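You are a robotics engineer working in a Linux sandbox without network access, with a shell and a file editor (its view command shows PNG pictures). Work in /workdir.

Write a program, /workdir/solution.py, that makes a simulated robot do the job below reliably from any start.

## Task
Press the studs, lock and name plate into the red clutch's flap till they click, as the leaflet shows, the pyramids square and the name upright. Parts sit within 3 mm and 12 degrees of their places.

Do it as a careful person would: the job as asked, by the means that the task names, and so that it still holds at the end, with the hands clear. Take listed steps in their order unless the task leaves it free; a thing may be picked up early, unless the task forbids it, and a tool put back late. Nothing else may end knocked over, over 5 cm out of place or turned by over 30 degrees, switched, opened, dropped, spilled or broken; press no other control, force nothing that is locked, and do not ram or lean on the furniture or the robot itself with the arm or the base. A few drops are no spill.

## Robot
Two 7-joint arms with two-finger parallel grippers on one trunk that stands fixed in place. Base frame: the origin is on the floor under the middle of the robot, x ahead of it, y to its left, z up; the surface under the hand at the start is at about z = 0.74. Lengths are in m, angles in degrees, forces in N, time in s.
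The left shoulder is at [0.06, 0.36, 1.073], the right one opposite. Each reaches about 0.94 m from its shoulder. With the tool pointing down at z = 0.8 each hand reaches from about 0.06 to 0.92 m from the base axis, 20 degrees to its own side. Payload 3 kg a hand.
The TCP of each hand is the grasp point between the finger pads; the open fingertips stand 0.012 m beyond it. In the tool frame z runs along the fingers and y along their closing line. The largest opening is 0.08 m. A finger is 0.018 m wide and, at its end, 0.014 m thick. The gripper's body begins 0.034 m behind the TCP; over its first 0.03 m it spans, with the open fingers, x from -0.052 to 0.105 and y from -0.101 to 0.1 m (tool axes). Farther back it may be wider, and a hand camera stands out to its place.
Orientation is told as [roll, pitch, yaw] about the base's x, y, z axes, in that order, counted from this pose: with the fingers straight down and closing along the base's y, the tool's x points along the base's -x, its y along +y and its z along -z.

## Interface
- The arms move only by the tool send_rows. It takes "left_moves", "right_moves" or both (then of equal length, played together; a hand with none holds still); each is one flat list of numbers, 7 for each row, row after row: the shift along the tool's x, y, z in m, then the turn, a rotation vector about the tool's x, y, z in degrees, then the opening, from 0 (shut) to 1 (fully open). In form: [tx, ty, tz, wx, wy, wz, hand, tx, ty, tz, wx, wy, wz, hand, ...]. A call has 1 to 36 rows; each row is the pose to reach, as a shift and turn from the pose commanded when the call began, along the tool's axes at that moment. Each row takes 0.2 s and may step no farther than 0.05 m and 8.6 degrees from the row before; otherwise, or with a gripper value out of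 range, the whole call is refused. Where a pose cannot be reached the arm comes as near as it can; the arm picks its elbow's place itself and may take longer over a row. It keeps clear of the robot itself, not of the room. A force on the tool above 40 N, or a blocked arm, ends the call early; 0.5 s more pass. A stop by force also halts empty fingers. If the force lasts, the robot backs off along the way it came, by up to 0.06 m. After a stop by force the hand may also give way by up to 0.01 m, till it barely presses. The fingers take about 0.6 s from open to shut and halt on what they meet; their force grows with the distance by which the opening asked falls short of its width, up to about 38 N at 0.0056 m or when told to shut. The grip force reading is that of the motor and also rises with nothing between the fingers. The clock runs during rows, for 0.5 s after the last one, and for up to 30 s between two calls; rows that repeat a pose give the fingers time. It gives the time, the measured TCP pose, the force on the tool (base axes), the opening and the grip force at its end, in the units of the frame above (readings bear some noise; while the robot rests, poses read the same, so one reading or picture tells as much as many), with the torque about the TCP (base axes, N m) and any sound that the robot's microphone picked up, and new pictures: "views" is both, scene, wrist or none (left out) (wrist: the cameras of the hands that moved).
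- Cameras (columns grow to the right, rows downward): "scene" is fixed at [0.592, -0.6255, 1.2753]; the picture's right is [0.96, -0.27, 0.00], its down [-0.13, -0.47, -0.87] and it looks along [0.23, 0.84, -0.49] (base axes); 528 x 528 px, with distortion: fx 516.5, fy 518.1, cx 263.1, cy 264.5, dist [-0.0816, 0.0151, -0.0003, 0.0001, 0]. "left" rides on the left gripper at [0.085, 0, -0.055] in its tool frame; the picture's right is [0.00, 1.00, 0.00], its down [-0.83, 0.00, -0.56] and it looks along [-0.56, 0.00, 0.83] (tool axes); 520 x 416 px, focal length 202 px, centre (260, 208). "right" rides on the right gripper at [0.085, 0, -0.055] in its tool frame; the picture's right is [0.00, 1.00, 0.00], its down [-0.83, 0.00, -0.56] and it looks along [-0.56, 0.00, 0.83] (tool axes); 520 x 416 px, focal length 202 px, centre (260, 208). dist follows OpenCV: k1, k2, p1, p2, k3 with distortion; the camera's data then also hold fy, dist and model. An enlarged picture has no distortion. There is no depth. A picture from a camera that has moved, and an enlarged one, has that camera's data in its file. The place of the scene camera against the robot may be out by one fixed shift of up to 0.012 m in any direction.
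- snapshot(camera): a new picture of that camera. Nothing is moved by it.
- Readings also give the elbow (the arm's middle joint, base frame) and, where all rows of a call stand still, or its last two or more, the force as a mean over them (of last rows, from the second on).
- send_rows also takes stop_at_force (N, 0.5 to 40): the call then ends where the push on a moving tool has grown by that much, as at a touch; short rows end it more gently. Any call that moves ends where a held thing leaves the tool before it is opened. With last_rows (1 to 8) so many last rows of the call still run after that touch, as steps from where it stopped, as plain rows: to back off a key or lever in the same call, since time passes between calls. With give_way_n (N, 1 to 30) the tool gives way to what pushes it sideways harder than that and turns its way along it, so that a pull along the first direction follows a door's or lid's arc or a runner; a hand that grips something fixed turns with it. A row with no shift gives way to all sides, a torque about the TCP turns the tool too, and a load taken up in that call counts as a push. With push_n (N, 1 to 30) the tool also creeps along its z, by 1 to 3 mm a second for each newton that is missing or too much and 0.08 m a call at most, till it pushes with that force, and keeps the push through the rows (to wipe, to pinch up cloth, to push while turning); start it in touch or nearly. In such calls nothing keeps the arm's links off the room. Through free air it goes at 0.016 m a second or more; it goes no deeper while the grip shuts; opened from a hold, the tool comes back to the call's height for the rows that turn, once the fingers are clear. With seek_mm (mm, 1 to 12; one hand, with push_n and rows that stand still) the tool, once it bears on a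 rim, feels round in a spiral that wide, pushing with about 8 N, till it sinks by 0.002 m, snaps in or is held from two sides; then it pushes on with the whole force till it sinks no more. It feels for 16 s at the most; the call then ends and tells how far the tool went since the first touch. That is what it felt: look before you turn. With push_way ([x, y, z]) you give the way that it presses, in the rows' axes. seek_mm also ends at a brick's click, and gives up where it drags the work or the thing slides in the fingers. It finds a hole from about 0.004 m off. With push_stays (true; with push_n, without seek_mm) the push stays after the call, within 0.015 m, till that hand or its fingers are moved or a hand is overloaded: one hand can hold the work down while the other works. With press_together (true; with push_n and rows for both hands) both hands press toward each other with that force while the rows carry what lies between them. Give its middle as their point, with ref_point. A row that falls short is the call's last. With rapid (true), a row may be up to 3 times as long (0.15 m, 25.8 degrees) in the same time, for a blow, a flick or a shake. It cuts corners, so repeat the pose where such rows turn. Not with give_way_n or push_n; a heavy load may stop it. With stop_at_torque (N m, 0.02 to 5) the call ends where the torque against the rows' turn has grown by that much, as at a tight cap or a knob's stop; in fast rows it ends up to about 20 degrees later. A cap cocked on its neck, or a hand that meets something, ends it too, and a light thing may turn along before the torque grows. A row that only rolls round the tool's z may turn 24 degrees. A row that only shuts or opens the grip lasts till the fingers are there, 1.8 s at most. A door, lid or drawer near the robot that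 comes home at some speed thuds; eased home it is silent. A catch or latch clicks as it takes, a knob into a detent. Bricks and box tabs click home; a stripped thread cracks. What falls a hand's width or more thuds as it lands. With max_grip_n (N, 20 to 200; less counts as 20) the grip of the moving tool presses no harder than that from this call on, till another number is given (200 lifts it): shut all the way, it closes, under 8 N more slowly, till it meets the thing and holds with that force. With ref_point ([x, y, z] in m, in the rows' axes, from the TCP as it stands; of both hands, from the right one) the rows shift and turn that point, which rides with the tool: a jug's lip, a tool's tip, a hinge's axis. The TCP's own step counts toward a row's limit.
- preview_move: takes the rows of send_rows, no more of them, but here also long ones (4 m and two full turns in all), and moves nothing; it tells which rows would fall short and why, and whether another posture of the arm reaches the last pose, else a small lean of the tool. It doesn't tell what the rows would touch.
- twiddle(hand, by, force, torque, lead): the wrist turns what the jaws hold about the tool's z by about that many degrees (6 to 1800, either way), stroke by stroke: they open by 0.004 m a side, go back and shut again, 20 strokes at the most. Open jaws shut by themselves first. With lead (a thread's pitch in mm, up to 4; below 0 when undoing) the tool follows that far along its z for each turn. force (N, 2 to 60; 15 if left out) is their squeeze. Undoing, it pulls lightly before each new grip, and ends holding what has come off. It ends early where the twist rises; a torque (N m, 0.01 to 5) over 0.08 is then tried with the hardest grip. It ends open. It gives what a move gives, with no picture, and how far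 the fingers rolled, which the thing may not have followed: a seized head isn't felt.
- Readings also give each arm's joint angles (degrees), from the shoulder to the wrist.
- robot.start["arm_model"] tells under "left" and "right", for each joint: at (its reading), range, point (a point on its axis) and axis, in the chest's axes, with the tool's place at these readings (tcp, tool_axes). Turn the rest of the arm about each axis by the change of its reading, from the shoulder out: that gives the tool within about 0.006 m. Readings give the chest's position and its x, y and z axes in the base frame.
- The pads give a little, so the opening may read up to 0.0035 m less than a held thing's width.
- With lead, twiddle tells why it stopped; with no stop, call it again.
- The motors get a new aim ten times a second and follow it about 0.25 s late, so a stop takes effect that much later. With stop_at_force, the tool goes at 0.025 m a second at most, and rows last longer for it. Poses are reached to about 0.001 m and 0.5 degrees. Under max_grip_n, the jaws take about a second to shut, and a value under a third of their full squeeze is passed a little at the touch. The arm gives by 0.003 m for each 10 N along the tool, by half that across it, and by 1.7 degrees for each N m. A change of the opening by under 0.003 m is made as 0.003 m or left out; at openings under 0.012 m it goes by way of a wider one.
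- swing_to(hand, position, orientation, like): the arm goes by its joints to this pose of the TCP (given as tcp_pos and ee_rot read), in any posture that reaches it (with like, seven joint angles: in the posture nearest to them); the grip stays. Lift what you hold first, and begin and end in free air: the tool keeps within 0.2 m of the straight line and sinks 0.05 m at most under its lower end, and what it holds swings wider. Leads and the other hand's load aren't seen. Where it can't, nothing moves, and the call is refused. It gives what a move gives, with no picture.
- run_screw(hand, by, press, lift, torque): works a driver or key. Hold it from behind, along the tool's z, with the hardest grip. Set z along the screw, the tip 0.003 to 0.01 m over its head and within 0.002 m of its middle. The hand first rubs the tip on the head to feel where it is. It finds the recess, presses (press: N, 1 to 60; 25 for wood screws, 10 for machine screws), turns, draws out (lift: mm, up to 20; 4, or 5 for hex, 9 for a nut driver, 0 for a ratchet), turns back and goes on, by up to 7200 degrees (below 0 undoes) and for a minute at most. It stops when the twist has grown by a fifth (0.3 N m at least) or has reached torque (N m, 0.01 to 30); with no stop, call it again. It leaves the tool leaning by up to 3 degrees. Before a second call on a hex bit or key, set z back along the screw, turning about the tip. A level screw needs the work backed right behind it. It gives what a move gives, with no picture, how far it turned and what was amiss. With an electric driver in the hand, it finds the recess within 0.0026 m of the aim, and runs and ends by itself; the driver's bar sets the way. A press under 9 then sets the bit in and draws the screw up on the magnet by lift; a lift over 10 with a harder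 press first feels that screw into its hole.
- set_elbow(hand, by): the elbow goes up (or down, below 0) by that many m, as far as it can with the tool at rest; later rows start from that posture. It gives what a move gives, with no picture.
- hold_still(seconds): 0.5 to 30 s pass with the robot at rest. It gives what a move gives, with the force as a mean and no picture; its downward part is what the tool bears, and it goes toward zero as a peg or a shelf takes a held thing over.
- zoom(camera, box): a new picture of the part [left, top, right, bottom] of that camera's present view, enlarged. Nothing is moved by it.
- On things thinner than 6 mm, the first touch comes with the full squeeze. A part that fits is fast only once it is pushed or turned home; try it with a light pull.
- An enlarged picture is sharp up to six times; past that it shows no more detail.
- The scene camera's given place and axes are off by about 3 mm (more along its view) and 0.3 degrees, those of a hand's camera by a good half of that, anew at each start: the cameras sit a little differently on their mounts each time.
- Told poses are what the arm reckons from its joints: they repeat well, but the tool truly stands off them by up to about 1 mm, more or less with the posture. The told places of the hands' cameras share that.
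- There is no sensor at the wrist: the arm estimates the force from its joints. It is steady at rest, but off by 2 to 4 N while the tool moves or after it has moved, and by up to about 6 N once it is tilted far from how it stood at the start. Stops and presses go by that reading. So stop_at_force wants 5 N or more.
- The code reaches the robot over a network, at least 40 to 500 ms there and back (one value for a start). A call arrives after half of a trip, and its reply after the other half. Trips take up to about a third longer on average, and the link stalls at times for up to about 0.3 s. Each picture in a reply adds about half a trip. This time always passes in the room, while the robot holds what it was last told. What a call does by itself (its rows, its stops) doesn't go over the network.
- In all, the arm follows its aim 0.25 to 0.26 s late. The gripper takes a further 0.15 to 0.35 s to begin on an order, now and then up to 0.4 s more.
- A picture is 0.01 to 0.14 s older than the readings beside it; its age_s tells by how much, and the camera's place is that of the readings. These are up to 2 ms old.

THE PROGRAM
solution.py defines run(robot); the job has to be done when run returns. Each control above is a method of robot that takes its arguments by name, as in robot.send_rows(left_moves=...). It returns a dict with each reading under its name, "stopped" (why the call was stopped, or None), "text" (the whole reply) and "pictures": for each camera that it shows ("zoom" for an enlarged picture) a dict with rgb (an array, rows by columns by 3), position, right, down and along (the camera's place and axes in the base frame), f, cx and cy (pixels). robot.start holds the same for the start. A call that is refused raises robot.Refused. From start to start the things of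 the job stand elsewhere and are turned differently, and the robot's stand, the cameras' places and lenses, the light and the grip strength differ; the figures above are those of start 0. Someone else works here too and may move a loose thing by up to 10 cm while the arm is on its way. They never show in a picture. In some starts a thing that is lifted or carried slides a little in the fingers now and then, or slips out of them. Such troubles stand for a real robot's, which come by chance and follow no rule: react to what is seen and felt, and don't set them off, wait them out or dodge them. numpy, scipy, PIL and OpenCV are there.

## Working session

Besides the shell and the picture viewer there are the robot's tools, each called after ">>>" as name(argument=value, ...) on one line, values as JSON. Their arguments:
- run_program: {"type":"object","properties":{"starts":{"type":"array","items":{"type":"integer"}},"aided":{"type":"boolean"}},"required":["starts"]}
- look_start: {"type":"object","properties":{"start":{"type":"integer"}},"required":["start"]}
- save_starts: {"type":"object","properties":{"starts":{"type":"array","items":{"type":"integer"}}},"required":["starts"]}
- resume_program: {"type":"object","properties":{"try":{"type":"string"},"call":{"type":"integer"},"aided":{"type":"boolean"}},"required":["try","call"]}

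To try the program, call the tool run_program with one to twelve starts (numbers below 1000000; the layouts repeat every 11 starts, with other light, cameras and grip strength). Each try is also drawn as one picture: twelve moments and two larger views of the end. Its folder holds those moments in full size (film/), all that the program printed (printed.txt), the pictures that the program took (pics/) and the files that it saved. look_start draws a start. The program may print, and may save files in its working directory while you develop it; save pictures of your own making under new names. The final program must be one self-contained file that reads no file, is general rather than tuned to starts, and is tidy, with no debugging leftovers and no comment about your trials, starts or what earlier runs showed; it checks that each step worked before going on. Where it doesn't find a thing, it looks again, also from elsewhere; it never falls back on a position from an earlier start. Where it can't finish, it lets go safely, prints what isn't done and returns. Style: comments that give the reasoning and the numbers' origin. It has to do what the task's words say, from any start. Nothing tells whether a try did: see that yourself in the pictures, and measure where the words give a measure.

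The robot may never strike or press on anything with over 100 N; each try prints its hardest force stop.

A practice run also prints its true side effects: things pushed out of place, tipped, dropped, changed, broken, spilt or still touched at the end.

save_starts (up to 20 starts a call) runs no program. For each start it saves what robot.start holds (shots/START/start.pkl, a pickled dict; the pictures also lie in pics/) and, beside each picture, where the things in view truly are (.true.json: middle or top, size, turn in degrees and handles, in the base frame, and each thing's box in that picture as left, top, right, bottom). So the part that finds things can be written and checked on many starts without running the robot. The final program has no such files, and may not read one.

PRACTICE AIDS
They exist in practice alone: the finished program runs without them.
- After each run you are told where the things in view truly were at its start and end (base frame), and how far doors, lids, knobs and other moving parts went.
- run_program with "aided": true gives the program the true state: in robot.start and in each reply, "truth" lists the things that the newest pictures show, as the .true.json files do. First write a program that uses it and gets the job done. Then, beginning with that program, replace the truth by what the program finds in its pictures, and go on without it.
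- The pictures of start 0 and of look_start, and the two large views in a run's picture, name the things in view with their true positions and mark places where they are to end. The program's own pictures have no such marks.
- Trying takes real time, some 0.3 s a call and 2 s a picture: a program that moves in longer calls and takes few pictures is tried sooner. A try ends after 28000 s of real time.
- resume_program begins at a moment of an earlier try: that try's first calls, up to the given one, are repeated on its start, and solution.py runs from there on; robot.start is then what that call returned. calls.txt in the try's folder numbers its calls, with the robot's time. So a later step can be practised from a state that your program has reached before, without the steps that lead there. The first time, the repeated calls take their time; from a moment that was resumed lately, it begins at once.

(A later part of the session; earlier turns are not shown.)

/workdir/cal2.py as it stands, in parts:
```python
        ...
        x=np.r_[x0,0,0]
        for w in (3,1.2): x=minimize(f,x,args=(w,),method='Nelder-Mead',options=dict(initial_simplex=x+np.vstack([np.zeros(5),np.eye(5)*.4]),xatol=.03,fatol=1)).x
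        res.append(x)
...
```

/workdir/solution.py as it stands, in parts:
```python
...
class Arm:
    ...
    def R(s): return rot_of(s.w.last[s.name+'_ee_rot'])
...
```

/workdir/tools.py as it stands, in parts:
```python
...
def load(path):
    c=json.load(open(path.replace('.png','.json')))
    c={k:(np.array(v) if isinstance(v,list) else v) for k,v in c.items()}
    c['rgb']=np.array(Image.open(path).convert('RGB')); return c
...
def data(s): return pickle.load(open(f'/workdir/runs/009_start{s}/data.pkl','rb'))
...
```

View /workdir/v/a.png

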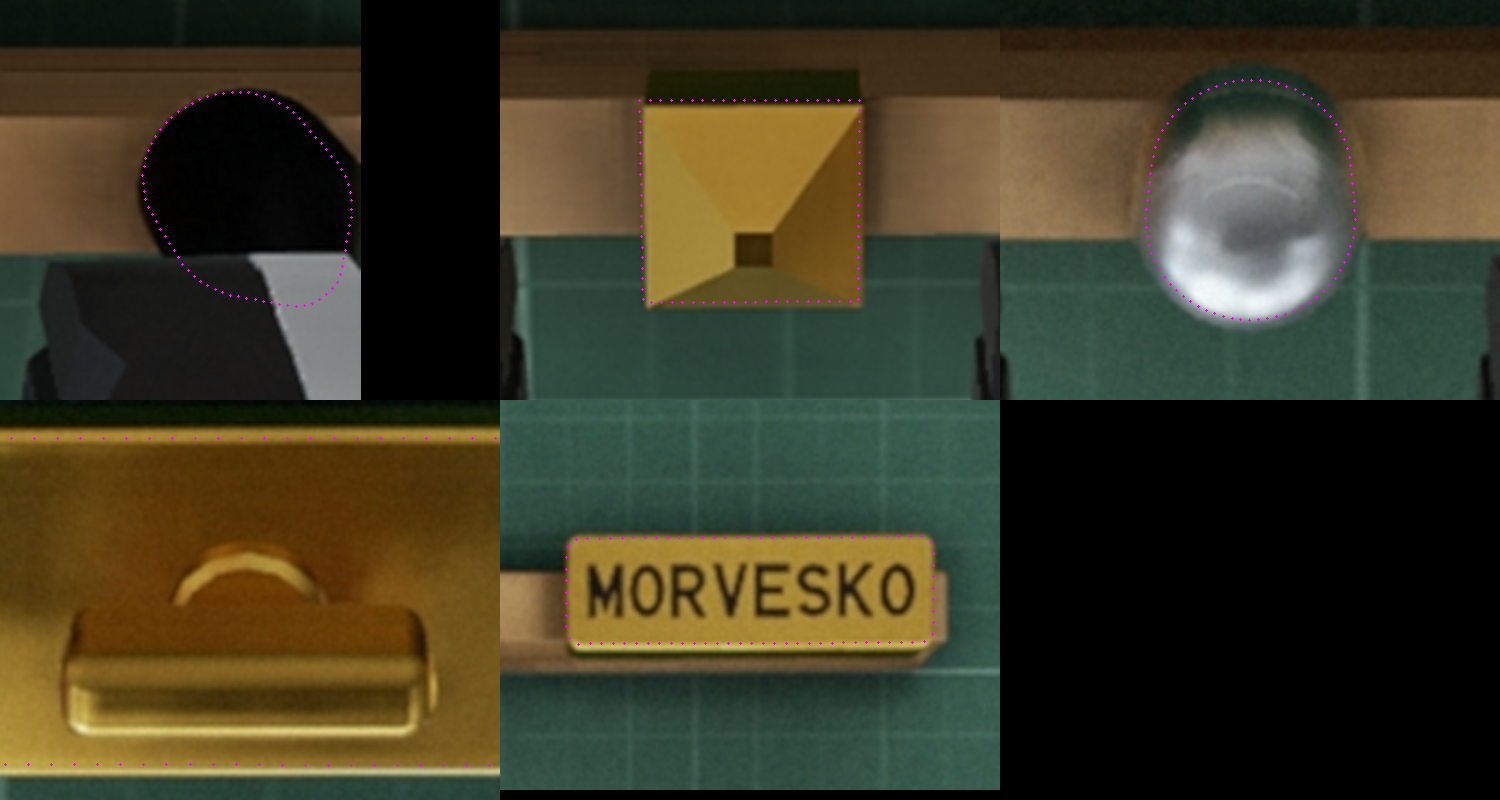

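```bash
cd /workdir
cat > p1_kit.py <<'EOF'
"""Press the studs, the lock and the name plate into the flap of the red clutch.

The board lies at the edge of the arms' reach, so the hands work leaning forward, turned half
round: that puts each hand camera on the far side, looking almost straight down on the work.
Units are m, degrees and N, in the base frame unless told otherwise.
"""
import itertools
from dataclasses import dataclass

import cv2
import numpy as np
from scipy.ndimage import map_coordinates
from scipy.optimize import least_squares, minimize
from scipy.spatial.transform import Rotation

MM = 0.001
UP = np.array([0.0, 0.0, 1.0])


class Trouble(Exception):
    """A step did not work out."""


def turn(axis, degrees):
    return Rotation.from_euler(axis, degrees, degrees=True).as_matrix()


def wrap(degrees, period=360.0):
    return (degrees + period / 2) % period - period / 2


def toward(heading):
    return turn("z", heading)[:, 0]


def bearing(vector):
    return np.degrees(np.arctan2(vector[1], vector[0]))


def apart(a, b):
    """Distance in plan."""
    return np.hypot(a[0] - b[0], a[1] - b[1])


# ---------------------------------------------------------------------------------- the kit
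# Sizes are measured from close pictures. A part's frame has its origin in the middle of its
# underside, z up, y along its length and x toward the top of the lettering.

PIN = 6 * MM              # length of the pins
SHOULDER = 5 * MM         # every part has upright sides this high, which is where it is gripped
HOLE = 4.2 * MM           # width of the flap's holes
CLUTCH = (0.120, 0.200)   # the clutch in plan
FLAP_SHIFT = 9 * MM       # the holes' middle lies this much nearer the hinge than the clutch's
FLAP_OVER_RAIL = 26.5 * MM
FLAP_OVER_MAT = 39 * MM
FLAP_OVER_TABLE = 51 * MM
TABLE = 0.74              # the robot's data sheet; only the first look relies on it


def slab(half_x, half_y, radius, z):
    """Points round a level rectangle with rounded corners (a circle, if they meet). In mm."""
    a = np.linspace(0, 2 * np.pi, 32, endpoint=False) + np.pi / 32
    x = np.sign(np.cos(a)) * (half_x - radius) + radius * np.cos(a)
    y = np.sign(np.sin(a)) * (half_y - radius) + radius * np.sin(a)
    return np.column_stack([x, y, np.full(len(a), z)]) * MM


def ring(radius, z):
    return slab(radius, radius, radius, z)


@dataclass(eq=False)
class Kind:
    name: str
    colour: str
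    half: tuple         # half sizes in plan, along x and y
    corner: float       # corner radius in plan
    height: float
    repeat: float       # the smallest turn after which it looks the same; 0 if round
    press: float        # force that snaps it home, with a margin
    face: np.ndarray    # points whose hull is the outline that shows in a picture
    places: list        # where the leaflet has it, from the holes' middle (x toward the hinge)
    pins: tuple = (0.0,)


# The leaflet's steps 2 to 6, in its order. Studs snap at about 15 N, two pins at about 25 N.
# Upright gold sides mirror their surroundings, so only the upper faces count as outline.
CONE = Kind("cone stud", "black", (7 * MM, 7 * MM), 7 * MM, 13 * MM, 0, 22,
            np.vstack([ring(7, 0), ring(7, 5), ring(1.6, 13)]),
            [(0, y * MM) for y in (63.5, 0, -63.5)])
NAME = Kind("name plate", "gold", (8 * MM, 26 * MM), 2 * MM, 5 * MM, 360, 30,
            slab(7.8, 26, 2, 5), [(31 * MM, 0)], (-14 * MM, 14 * MM))
LOCK = Kind("turn lock", "gold", (12 * MM, 21 * MM), 5 * MM, 17 * MM, 180, 30,
            slab(11.8, 21, 5, 5), [(-31 * MM, 0)], (-14 * MM, 14 * MM))
DOME = Kind("dome stud", "silver", (7.5 * MM, 7.5 * MM), 7.5 * MM, 11 * MM, 0, 22,
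            np.vstack([ring(7.5, 0)] + [ring(7.5 * np.cos(a), 5 + 6 * np.sin(a))
                                        for a in np.linspace(0, 1.5, 7)]),
            [(x * MM, y * MM) for x in (31, -31) for y in (47, -47)])
PYRAMID = Kind("pyramid stud", "gold", (7 * MM, 7 * MM), 0.0, 11 * MM, 90, 22,
               np.vstack([slab(7, 7, 0.1, 5), slab(1.2, 1.2, 0.1, 11)]),
               [(x * MM, y * MM) for x in (31, -31) for y in (80, -80)])
STEPS = [CONE, NAME, LOCK, DOME, PYRAMID]
HOLES = np.array([(x, y + pin, 0) for kind in STEPS for x, y in kind.places for pin in kind.pins])


@dataclass(eq=False)
class Pose:
    p: np.ndarray
    R: np.ndarray

    def __call__(self, points):
        return np.asarray(points, float) @ self.R.T + self.p

    def __mul__(self, other):
        return Pose(self(other.p), self.R @ other.R)

    def inverse(self):
        return Pose(-self.R.T @ self.p, self.R.T)

    def moved(self, shift):
        return Pose(self.p + shift, self.R)

    @property
    def yaw(self):
        return bearing(self.R[:, 1]) - 90


def level(point, yaw=0.0):
    return Pose(np.array(point, float), turn("z", yaw))


@dataclass(eq=False)
class Part:
    kind: Kind
    pose: Pose
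    home: bool = False


@dataclass(eq=False)
class Place:
    kind: Kind
    on_flap: Pose
    part: Part = None


EOF
cat > p2_vision.py <<'EOF'
# ----------------------------------------------------------------------------------- seeing

# Edges of the fingers' camera side (tool frame, mm; y from the pad's face), measured in close
# pictures: finger, then the two ends as (y, z). The brighter side is on the right of each as
# the picture shows it.
FINGER_EDGES = [(-1, (9.8, 9.1), (9.8, -4.8)), (1, (9.5, -4.8), (9.6, 9.4)),
                (-1, (14.8, -4.9), (14.8, 8.8)), (1, (14.5, 7.9), (14.6, -4.8)),
                (-1, (14.4, 9.8), (10.3, 9.9)), (1, (10.0, 10.1), (13.9, 10.2)),
                (-1, (8.0, -5.3), (1.0, -5.3)), (1, (0.8, -5.2), (7.8, -5.2))]
FINGER_SIDE = 8.8


def finger_blocks(opening):
    """Corners of boxes round the fingers' ends and shanks, in the tool's frame."""
    boxes = [((-9, 9), (0, 14.8), (-5.5, 11)), ((-10.5, 10.5), (8, 28), (-40, -5))]
    return [np.array(list(itertools.product(*box))) * [MM, side * MM, MM] + [0, side * opening / 2, 0]
            for side in (-1, 1) for box in boxes]


def climb(score, spans, counts):
    """The arguments within about +-spans that score best: a grid, then a simplex search."""
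    spans = np.array(spans, float)
    grid = itertools.product(*[np.linspace(-1, 1, n) if n > 1 else [0.0] for n in counts])
    best = np.array(max(grid, key=lambda x: score(np.array(x) * spans)))
    simplex = best + np.vstack([np.zeros(len(spans)), np.diag(1.0 / np.array(counts))])
    found = minimize(lambda x: -score(x * spans), best, method="Nelder-Mead",
                     bounds=[(-1.6, 2.1)] * len(spans),
                     options={"initial_simplex": simplex, "xatol": 0.01, "fatol": np.inf})
    return found.x * spans, -found.fun


def disc(width):
    return cv2.getStructuringElement(cv2.MORPH_ELLIPSE, (int(width) | 1,) * 2)


def blobs(mask):
    """The outlines of a mask's connected pieces."""
    return cv2.findContours(mask.astype(np.uint8), cv2.RETR_EXTERNAL, cv2.CHAIN_APPROX_NONE)[0]


class Picture:
    """A hand camera's picture, with the tool's pose and the camera's pose on the tool."""

    def __init__(self, shot, tool, mount, opening):
        self.rgb = cv2.GaussianBlur(shot["rgb"].astype(np.float32), (0, 0), 0.8)
        self.f, self.centre = shot["f"], np.array([shot["cx"], shot["cy"]])
        self.tool, self.camera, self.opening = tool, tool * mount, opening
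        self.clear = np.ones(self.rgb.shape[:2], np.float32)    # 0 where the hand hides the scene
        body = np.array(list(itertools.product((-0.03, 0.02), (-0.1, 0.1), (-0.036, -0.04))))
        for block in finger_blocks(opening) + [body]:
            corners = self.project(tool(block)).round().astype(np.int32)
            cv2.fillConvexPoly(self.clear, cv2.convexHull(corners), 0)
        self.clear = cv2.erode(self.clear, disc(2 * MM * self.scale(tool.p)))

    def project(self, points):
        q = (points - self.camera.p) @ self.camera.R
        return self.centre + self.f * q[..., :2] / q[..., 2:]

    def scale(self, point):
        """Pixels a metre at a point."""
        return self.f / ((point - self.camera.p) @ self.camera.R[:, 2])

    def on_level(self, pixels, z):
        q = (np.asarray(pixels, float) - self.centre) / self.f
        rays = np.concatenate([q, np.ones_like(q[..., :1])], -1) @ self.camera.R.T
        return self.camera.p + rays * (z - self.camera.p[2]) / rays[..., 2:]

    @staticmethod
    def sample(image, pixels):
        return map_coordinates(image, [pixels[..., 1] - 0.5, pixels[..., 0] - 0.5], order=1)

    def shows(self, points):
        return self.sample(self.clear, self.project(np.atleast_2d(points))) > 0.99

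    def mask(self, colour):
        """Ratios of the channels, which hold in any light: gold has a third as much blue as
        green and the wooden rails two thirds; the leather has over three times more red."""
        r, g, b = self.rgb.transpose(2, 0, 1) + 4
        most, least = self.rgb.max(2) + 4, self.rgb.min(2) + 4
        usual = np.median(most)
        found = {"red": lambda: r > 2.2 * g,
                 "gold": lambda: (g > 2.1 * b) & (r > g) & (r < 1.9 * g) & (g > 0.3 * usual),
                 "black": lambda: most < 0.3 * usual,
                 "silver": lambda: (least > 0.8 * most) & (least > usual)}[colour]()
        return (found & (self.clear > 0)).astype(np.uint8)

    def layers(self, colour):
        """Images that step down across the outline of a part of this colour."""
        r, g, b = self.rgb.transpose(2, 0, 1)
        if colour == "gold":
            return [np.sqrt(np.clip(np.minimum(r, 1.35 * g) - 1.9 * b, 0, None) + 5)]
        if colour == "black":
            most = self.rgb.max(2)
            return [-np.sqrt(np.minimum(most, 0.5 * np.median(most)))]
        return [np.sqrt(channel) for channel in (r, g, b)]

    def outline(self, points, count=72):
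        """Evenly spread pixels on the hull of the points, and their outward normals."""
        hull = cv2.convexHull(self.project(points).astype(np.float32))[:, 0]
        hull = np.vstack([hull, hull[:1]])
        way = np.r_[0, np.cumsum(np.linalg.norm(np.diff(hull, axis=0), axis=1))]
        at = np.linspace(0, way[-1], count, endpoint=False)
        pixels = np.column_stack([np.interp(at, way, hull[:, k]) for k in (0, 1)])
        along = np.roll(pixels, -1, 0) - np.roll(pixels, 1, 0)
        return pixels, along[:, ::-1] * [1, -1] / np.linalg.norm(along, axis=1)[:, None]

    def contrast(self, layers, points):
        """How well the hull of the points runs along an edge, where the hand doesn't hide it.
        A narrow step places the edge; a wide one draws the search toward it."""
        pixels, normals = self.outline(points)
        across = np.array([0.25, 0.8])[:, None, None] * MM * self.scale(points[0]) * normals
        steps = np.array([self.sample(image, pixels - across) - self.sample(image, pixels + across)
                          for image in layers])
        # A mirror-like part may be brighter or darker than what is behind it: any step counts.
        steps = steps[0] if len(layers) == 1 else np.sqrt(np.linalg.norm(steps, axis=0))
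        seen = self.sample(self.clear, pixels)
        return (steps.mean(0) * seen).sum() / (seen.sum() + 8)

    def filled(self, kind, pose):
        """The share of a part's outline that has its colour, if it is at this pose."""
        inside = np.zeros(self.clear.shape, np.uint8)
        cv2.fillConvexPoly(inside, self.outline(pose(kind.face))[0].round().astype(np.int32), 1)
        return (self.mask(kind.colour) * inside).sum() / max((self.clear * inside).sum(), 1.0)


def camera_shift(picture):
    """How far the camera sits from its told place on the tool, from its view of the fingers.
    The jaws' opening is the yardstick for the distance."""
    grey = np.sqrt(picture.rgb.mean(2))
    edges = np.array([np.linspace([FINGER_SIDE, side * a[0], a[1]], [FINGER_SIDE, side * b[0], b[1]], 12)
                      * MM + [0, side * picture.opening / 2, 0] for side, a, b in FINGER_EDGES])
    ends = picture.project(picture.tool(edges[:, [0, -1]]))
    along = ends[:, 1] - ends[:, 0]
    right = (along[:, ::-1] * [-1, 1] / np.linalg.norm(along, axis=1)[:, None])[:, None]
    across = np.array([0.3, 0.3, 0.9])[:, None, None, None] * MM * picture.scale(picture.tool.p) * right

    def score(shift):
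        pixels = picture.project(picture.tool(edges - shift))
        return (picture.sample(grey, pixels + across) - picture.sample(grey, pixels - across)).mean()

    return climb(score, [6 * MM] * 3, [13] * 3)


def find_clutch(picture, z):
    """The largest red patch as (area, pose), x across the clutch; None if there is none."""
    best = None
    for blob in blobs(cv2.morphologyEx(picture.mask("red"), cv2.MORPH_OPEN, disc(5))):
        plan = picture.on_level(blob[:, 0] + 0.5, z)[:, :2].astype(np.float32)
        area = cv2.contourArea(plan)
        # A third of the clutch is more than any red drawing on the leaflet.
        if area > CLUTCH[0] * CLUTCH[1] / 3 and (best is None or area > best[0]):
            middle, (a, b), angle = cv2.minAreaRect(plan)
            best = area, level([*middle, z], wrap(angle + 90 * (a > b), 180))
    return best


def find_holes(picture, z):
    """Pixels of the dark round spots of a hole's size that have leather all round them."""
    red = picture.rgb[..., 0]
    width = HOLE * picture.scale(np.array([*picture.tool.p[:2], z]))
    leather = cv2.morphologyEx(red, cv2.MORPH_CLOSE, np.ones((int(2.2 * width) | 1,) * 2))
    around, found = picture.mask("red").astype(np.float32), []
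    for blob in blobs(red < 0.55 * leather):
        moments = cv2.moments(blob)
        if moments["m00"] < 4:
            continue
        pixel = np.array([moments["m10"], moments["m01"]]) / moments["m00"] + 0.5
        point = picture.on_level(pixel, z)
        reach = np.linalg.norm(picture.on_level(blob[:, 0] + 0.5, z) - point, axis=1)
        if (0.3 * HOLE < reach.mean() < 0.65 * HOLE and reach.std() < 0.15 * reach.mean()
                and picture.sample(around, picture.project(point + ring(3.5, 0))).mean() > 0.8):
            found.append(pixel)
    return np.array(found).reshape(-1, 2)


def fit_flap(picture, guess, leeway):
    """The flap's pose from the holes in view, and the indices of those holes.

    The holes are 28 mm or more apart, so each seen hole is tried as each hole near it and the
    shift that explains the most wins. What few holes leave open stays as guessed."""
    pixels = find_holes(picture, guess.p[2])
    if not len(pixels):
        return guess, []
    offsets = picture.on_level(pixels, guess.p[2])[:, None] - guess(HOLES)[None]
    shifts = [s for s in offsets.reshape(-1, 3) if np.linalg.norm(s) < leeway]
    if not shifts:
        return guess, []

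    def misses(shift):
        return np.linalg.norm(offsets - shift, axis=2)

    shift = min(shifts, key=lambda s: np.minimum(misses(s).min(1), 9 * MM).sum() + 0.1 * np.linalg.norm(s))
    index, good = misses(shift).argmin(1), misses(shift).min(1) < 9 * MM

    def posed(x):
        return level(guess.p + x[:3] * MM, guess.yaw + x[3])

    def errors(x):
        seen = picture.project(posed(x)(HOLES[index[good]])) - pixels[good]
        return np.r_[seen.ravel() / picture.scale(guess.p) / MM, 0.05 * x[2], 0.1 * x[3]]

    x = least_squares(errors, np.r_[shift / MM, 0], loss="soft_l1", f_scale=0.5).x
    return posed(x), list(index[good])


def fit_standing(picture, kind, guess, leeway=3 * MM):
    """The pose of an upright part near the guess, at the guess's height."""
    layers = picture.layers(kind.colour)

    def posed(x):
        return level(guess.p + [x[0], x[1], 0], guess.yaw + (x[2] if kind.repeat else 0))

    count = 2 * int(round(leeway / MM)) + 1
    x, _ = climb(lambda x: picture.contrast(layers, posed(x)(kind.face)),
                 [leeway, leeway, 6], [count, count, 3 if kind.repeat else 1])
    return posed(x)


def reads_upright(picture, pose):
    """Whether the name plate's lettering matches its pose better than the other way round."""
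    x, y = np.meshgrid(np.linspace(4.2, -4.2, 24), np.linspace(23.8, -23.8, 144), indexing="ij")
    field = pose(np.stack([x * MM, y * MM, np.full(x.shape, SHOULDER)], -1))
    seen = -picture.sample(picture.rgb[..., 0], picture.project(field))
    text = cv2.putText(np.zeros((80, 480), np.uint8), "MORVESKO", (10, 65), cv2.FONT_HERSHEY_SIMPLEX, 2, 255, 7)
    left, top, width, height = cv2.boundingRect(text)
    text = cv2.resize(text[top:top + height, left:left + width], x.shape[::-1]).astype(np.float32)
    text = cv2.GaussianBlur(text, (0, 0), 2.5)
    return ((seen - seen.mean()) * (text - text[::-1, ::-1])).sum() > 0


def find_parts(picture, z):
    """The upright parts whose undersides are at this height, told apart by colour and size."""
    found = []
    pixel = MM * picture.scale(picture.on_level(np.array(picture.clear.shape[::-1]) / 2, z))
    for colour in ("black", "gold", "silver"):
        mask = cv2.morphologyEx(picture.mask(colour), cv2.MORPH_CLOSE, disc(2.5 * pixel))
        mask = cv2.drawContours(mask, blobs(mask), -1, 1, cv2.FILLED)
        for blob in blobs(cv2.morphologyEx(mask, cv2.MORPH_OPEN, disc(6 * pixel))):
            plan = picture.on_level(blob[:, 0] + 0.5, z + SHOULDER)[:, :2].astype(np.float32)
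            middle, (a, b), angle = cv2.minAreaRect(plan)
            for kind in STEPS:
                sizes = np.sort([a, b]) - 2 * np.array(kind.half)
                if kind.colour != colour or sizes.min() < -6 * MM or sizes.max() > 5 * MM:
                    continue
                yaw = wrap(angle + 90 * (a > b), min(kind.repeat, 180)) if kind.repeat else 0
                pose = fit_standing(picture, kind, level([*middle, z], yaw), 4 * MM)
                if kind is NAME and not reads_upright(picture, pose):
                    pose = level(pose.p, pose.yaw + 180)
                if picture.shows(pose(kind.face)).all():
                    found.append(Part(kind, pose))
    return found


EOF
cat > t1.py <<'EOF'
import pickle,time
exec(open('p1_kit.py').read()+open('p2_vision.py').read())
np.set_printoptions(precision=1,suppress=True,linewidth=200)
AX=np.array([[0,1,0],[-0.827,0,-0.5622],[-0.5622,0,0.827]]); C0=np.array([0.085,0,-0.055])
TR={CONE:[(.851,y) for y in (.179,.225,.271)],PYRAMID:[(.771,y) for y in (.166,.212,.258,.304)],DOME:[(.771,-y) for y in (.166,.212,.258,.304)],LOCK:[(.851,-.189)],NAME:[(.851,-.275)]}
def pics(s):
    D=pickle.load(open(f'runs/009_start{s}/data.pkl','rb')); P={}; info=[]
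    for h in ('left','right'):
        mk=lambda c,m:Picture(c,Pose(c['p'],c['R']),m,c['opening'])
        m=Pose(C0,AX.T); d,sc=camera_shift(mk(D['fingers_'+h],m)); m=m.moved(d); info.append((d*1000,round(sc,2)))
        for k,c in D.items():
            if h in k: P[k]=mk(c,m)
    return P,D['flap_left']['yc'],info
if __name__=='__main__':
  E={k:[] for k in STEPS}; H={k:[] for k in STEPS}
  for s in range(12):
    t=time.time(); P,yc,info=pics(s)
    cl=[find_clutch(P['survey_'+h],0.785) for h in ('left','right')]; a,g=max([c for c in cl if c],key=lambda c:c[0])
    a2,g2=find_clutch(P['flap_left'],0.788)
    f,idx=fit_flap(P['flap_left'],g2,0.03)
    parts=find_parts(P['rails_left'],.7643)+find_parts(P['rails_right'],.7643)
    print(s,info[0],info[1],'clutch',(g.p-[.786,yc,0])[:2]*1000,round(g.yaw,1),'flap',(f.p-[.795,yc,.7908])*1000,round(f.yaw,1),len(idx),(f.p-g2.p)[0].round(4),[sum(p.kind is k for p in parts) for k in STEPS],round(time.time()-t,1))
    for p in parts:
        e=min([p.pose.p[:2]-[x,y+yc] for x,y in TR[p.kind]],key=np.linalg.norm); E[p.kind].append([*e*1000,wrap(p.pose.yaw),P['rails_left' if p.pose.p[1]>yc else 'rails_right'].filled(p.kind,p.pose)*10])
    for k,n,(x,y) in ((CONE,'hover1_left',(.851,.225)),(LOCK,'hover1_right',(.851,-.189)),(PYRAMID,'hover2_left',(.771,.212)),(DOME,'hover2_right',(.771,-.212))):
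        q=fit_standing(P[n],k,level([x+.001,y+yc-.001,.7643],2)); H[k].append([*(q.p[:2]-[x,y+yc])*1000,q.yaw,P[n].filled(k,q)*10])
  for k in STEPS:
    print(k.name,np.mean(E[k],0),np.std(E[k],0),np.abs(E[k]).max(0),np.min(E[k],0)[3],'| hover',*((np.mean(H[k],0),np.std(H[k],0),np.abs(H[k]).max(0),np.min(H[k],0)[3]) if H[k] else ()))
EOF
python3 t1.py
```

```text
0 (array([-1.4, -1.1,  0.9]), np.float64(3.32)) (array([ 2.2, -0.2, -0.1]), np.float64(3.1)) clutch [15.4 -3. ] 0.1 flap [-1.2 -0.9  0.1] 0.2 15 0.0018 [3, 1, 1, 4, 4] 1.3
1 (array([ 0.7, -1.6, -0.8]), np.float64(3.26)) (array([ 0.1,  0.6, -1.1]), np.float64(2.65)) clutch [-0.7  3.8] -0.2 flap [-0.7  1.  -0.1] 0.1 14 0.0018 [3, 1, 1, 4, 4] 1.3
2 (array([-1.3, -1.7,  2.3]), np.float64(3.02)) (array([-2.3, -0.1,  0.2]), np.float64(3.16)) clutch [-1.2  4.9] 0.1 flap [-0.1  1.2  0.2] -0.1 15 0.0018 [3, 1, 1, 4, 4] 1.3
3 (array([ 0.5,  1.1, -0.6]), np.float64(3.19)) (array([-1.9,  1.1,  3.3]), np.float64(3.08)) clutch [1.4 4.8] 0.5 flap [0.1 0.8 2.1] 0.2 15 0.0018 [3, 1, 1, 4, 4] 1.3
4 (array([-0.3,  0.4,  2.1]), np.float64(4.31)) (array([ 2.3,  1.7, -1.3]), np.float64(3.99)) clutch [-1.4  6.2] 0.0 flap [-0.4  0.5  0.2] -0.1 15 0.0022 [3, 1, 1, 4, 4] 1.4
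5 (array([-0. ,  0.8,  0.7]), np.float64(3.46)) (array([-0.7,  0.5,  0.1]), np.float64(3.29)) clutch [9.2 5.9] 0.1 flap [-0.6  0.2  0.4] -0.0 15 0.002 [3, 1, 1, 4, 4] 1.3
6 (array([0.7, 2.5, 0.8]), np.float64(4.03)) (array([-1.2, -1.1,  1.9]), np.float64(3.47)) clutch [ 7.3 -0.7] -0.1 flap [-0.6  0.1  0.4] -0.0 15 0.0026 [3, 1, 1, 4, 4] 1.3
7 (array([ 0.1, -0.4, -2.8]), np.float64(3.6)) (array([ 0.3, -0.9,  0.8]), np.float64(2.81)) clutch [-0.1  4.4] 0.6 flap [-0.4  0.3  0.6] 0.0 15 0.0018 [3, 1, 1, 4, 4] 1.3
8 (array([-1.2, -1.2,  1.2]), np.float64(3.66)) (array([-2.3, -0.3,  0.7]), np.float64(3.18)) clutch [-1.1  2.4] 0.0 flap [-1.  -0.4  0. ] 0.0 15 0.002 [3, 1, 1, 4, 4] 1.3
9 (array([-0.7, -0.1, -0.3]), np.float64(2.85)) (array([ 0.2,  0.5, -1.3]), np.float64(2.35)) clutch [ 1.1 -4.7] -0.3 flap [-0.6  0.3  0.6] 0.0 15 0.002 [3, 1, 1, 4, 4] 1.3
10 (array([ 2.7, -0.7, -4.1]), np.float64(3.08)) (array([ 3.9,  0.3, -4.5]), np.float64(2.49)) clutch [-0.3  5. ] 0.4 flap [-0.9  0.4  0.4] -0.0 15 0.0018 [3, 1, 1, 4, 4] 1.3
11 (array([-0.6, -0.5,  0.2]), np.float64(3.79)) (array([ 0.5, -1.1, -0.1]), np.float64(3.36)) clutch [-0.3  1.3] -0.1 flap [-0.5  0.6  0.4] 0.2 15 0.0021 [3, 1, 1, 4, 4] 1.2
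cone stud [1.2 0.3 0.  7.1] [0.4 0.7 0.  0.4] [2.1 1.8 0.  8.1] 6.303030303030303 | hover [0.  0.6 2.  7.9] [0.3 0.6 0.  0.2] [0.8 1.3 2.  8.2] 7.5613398762534665
name plate [ 0.3  0.3 -0.2  8.3] [0.5 0.7 0.2 1. ] [1.4 1.6 0.6 9.2] 5.810201660735469 | hover
turn lock [ 0.5 -0.2  0.1  8.7] [0.5 0.6 0.3 0.1] [1.3 1.1 0.7 8.9] 8.411849413700885 | hover [0.9 0.2 0.1 9.2] [0.4 0.6 0.3 0.2] [1.5 1.3 0.7 9.5] 8.730815372523063
dome stud [0.3 0.1 0.  6.7] [0.4 0.9 0.  0.6] [1.1 2.6 0.  7.6] 5.3008849557522115 | hover [0.3 0.2 2.  6.3] [0.6 0.5 0.  0.4] [1.9 1.2 2.  6.9] 5.6438356164383565
pyramid stud [ 0.5  0.4 -0.6  8.1] [0.8 0.9 3.7 1. ] [ 4.7  2.6 25.   9.9] 6.400359066427289 | hover [-0.1  0.2  0.   9.1] [0.2 0.6 0.2 1. ] [0.6 1.3 0.4 9.8] 6.650836258517447
```

```bash
cd /workdir; ls; cat p1_kit.py
```

```text
all.pkl
base.py
cal0.py
cal1.py
cal2.py
exp1.py
exp2.py
exp3.py
exp4.py
exp5.py
exp6.py
mont.py
p1_kit.py
p2_vision.py
pics
runs
shots
solution.py
start0
t1.py
tools.py
v
"""Press the studs, the lock and the name plate into the flap of the red clutch.

The board lies at the edge of the arms' reach, so the hands work leaning forward, turned half
round: that puts each hand camera on the far side, looking almost straight down on the work.
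Units are m, degrees and N, in the base frame unless told otherwise.
"""
import itertools
from dataclasses import dataclass

import cv2
import numpy as np
from scipy.ndimage import map_coordinates
from scipy.optimize import least_squares, minimize
from scipy.spatial.transform import Rotation

MM = 0.001
UP = np.array([0.0, 0.0, 1.0])


class Trouble(Exception):
    """A step did not work out."""


def turn(axis, degrees):
    return Rotation.from_euler(axis, degrees, degrees=True).as_matrix()


def wrap(degrees, period=360.0):
    return (degrees + period / 2) % period - period / 2


def toward(heading):
    return turn("z", heading)[:, 0]


def bearing(vector):
    return np.degrees(np.arctan2(vector[1], vector[0]))


def apart(a, b):
    """Distance in plan."""
    return np.hypot(a[0] - b[0], a[1] - b[1])


# ---------------------------------------------------------------------------------- the kit
# Sizes are measured from close pictures. A part's frame has its origin in the middle of its
# underside, z up, y along its length and x toward the top of the lettering.

PIN = 6 * MM              # length of the pins
SHOULDER = 5 * MM         # every part has upright sides this high, which is where it is gripped
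HOLE = 4.2 * MM           # width of the flap's holes
CLUTCH = (0.120, 0.200)   # the clutch in plan
FLAP_SHIFT = 9 * MM       # the holes' middle lies this much nearer the hinge than the clutch's
FLAP_OVER_RAIL = 26.5 * MM
FLAP_OVER_MAT = 39 * MM
FLAP_OVER_TABLE = 51 * MM
TABLE = 0.74              # the robot's data sheet; only the first look relies on it


def slab(half_x, half_y, radius, z):
    """Points round a level rectangle with rounded corners (a circle, if they meet). In mm."""
    a = np.linspace(0, 2 * np.pi, 32, endpoint=False) + np.pi / 32
    x = np.sign(np.cos(a)) * (half_x - radius) + radius * np.cos(a)
    y = np.sign(np.sin(a)) * (half_y - radius) + radius * np.sin(a)
    return np.column_stack([x, y, np.full(len(a), z)]) * MM


def ring(radius, z):
    return slab(radius, radius, radius, z)


@dataclass(eq=False)
class Kind:
    name: str
    colour: str
    half: tuple         # half sizes in plan, along x and y
    corner: float       # corner radius in plan
    height: float
    repeat: float       # the smallest turn after which it looks the same; 0 if round
    press: float        # force that snaps it home, with a margin
    face: np.ndarray    # points whose hull is the outline that shows in a picture
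    places: list        # where the leaflet has it, from the holes' middle (x toward the hinge)
    pins: tuple = (0.0,)


# The leaflet's steps 2 to 6, in its order. Studs snap at about 15 N, two pins at about 25 N.
# Upright gold sides mirror their surroundings, so only the upper faces count as outline.
CONE = Kind("cone stud", "black", (7 * MM, 7 * MM), 7 * MM, 13 * MM, 0, 22,
            np.vstack([ring(7, 0), ring(7, 5), ring(1.6, 13)]),
            [(0, y * MM) for y in (63.5, 0, -63.5)])
NAME = Kind("name plate", "gold", (8 * MM, 26 * MM), 2 * MM, 5 * MM, 360, 30,
            slab(7.8, 26, 2, 5), [(31 * MM, 0)], (-14 * MM, 14 * MM))
LOCK = Kind("turn lock", "gold", (12 * MM, 21 * MM), 5 * MM, 17 * MM, 180, 30,
            slab(11.8, 21, 5, 5), [(-31 * MM, 0)], (-14 * MM, 14 * MM))
DOME = Kind("dome stud", "silver", (7.5 * MM, 7.5 * MM), 7.5 * MM, 11 * MM, 0, 22,
            np.vstack([ring(7.5, 0)] + [ring(7.5 * np.cos(a), 5 + 6 * np.sin(a))
                                        for a in np.linspace(0, 1.5, 7)]),
            [(x * MM, y * MM) for x in (31, -31) for y in (47, -47)])
PYRAMID = Kind("pyramid stud", "gold", (7 * MM, 7 * MM), 0.0, 11 * MM, 90, 22,
               np.vstack([slab(7, 7, 0.1, 5), slab(1.2, 1.2, 0.1, 11)]),
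               [(x * MM, y * MM) for x in (31, -31) for y in (80, -80)])
STEPS = [CONE, NAME, LOCK, DOME, PYRAMID]
HOLES = np.array([(x, y + pin, 0) for kind in STEPS for x, y in kind.places for pin in kind.pins])


@dataclass(eq=False)
class Pose:
    p: np.ndarray
    R: np.ndarray

    def __call__(self, points):
        return np.asarray(points, float) @ self.R.T + self.p

    def __mul__(self, other):
        return Pose(self(other.p), self.R @ other.R)

    def inverse(self):
        return Pose(-self.R.T @ self.p, self.R.T)

    def moved(self, shift):
        return Pose(self.p + shift, self.R)

    @property
    def yaw(self):
        return bearing(self.R[:, 1]) - 90


def level(point, yaw=0.0):
    return Pose(np.array(point, float), turn("z", yaw))


@dataclass(eq=False)
class Part:
    kind: Kind
    pose: Pose
    home: bool = False


@dataclass(eq=False)
class Place:
    kind: Kind
    on_flap: Pose
    part: Part = None
```

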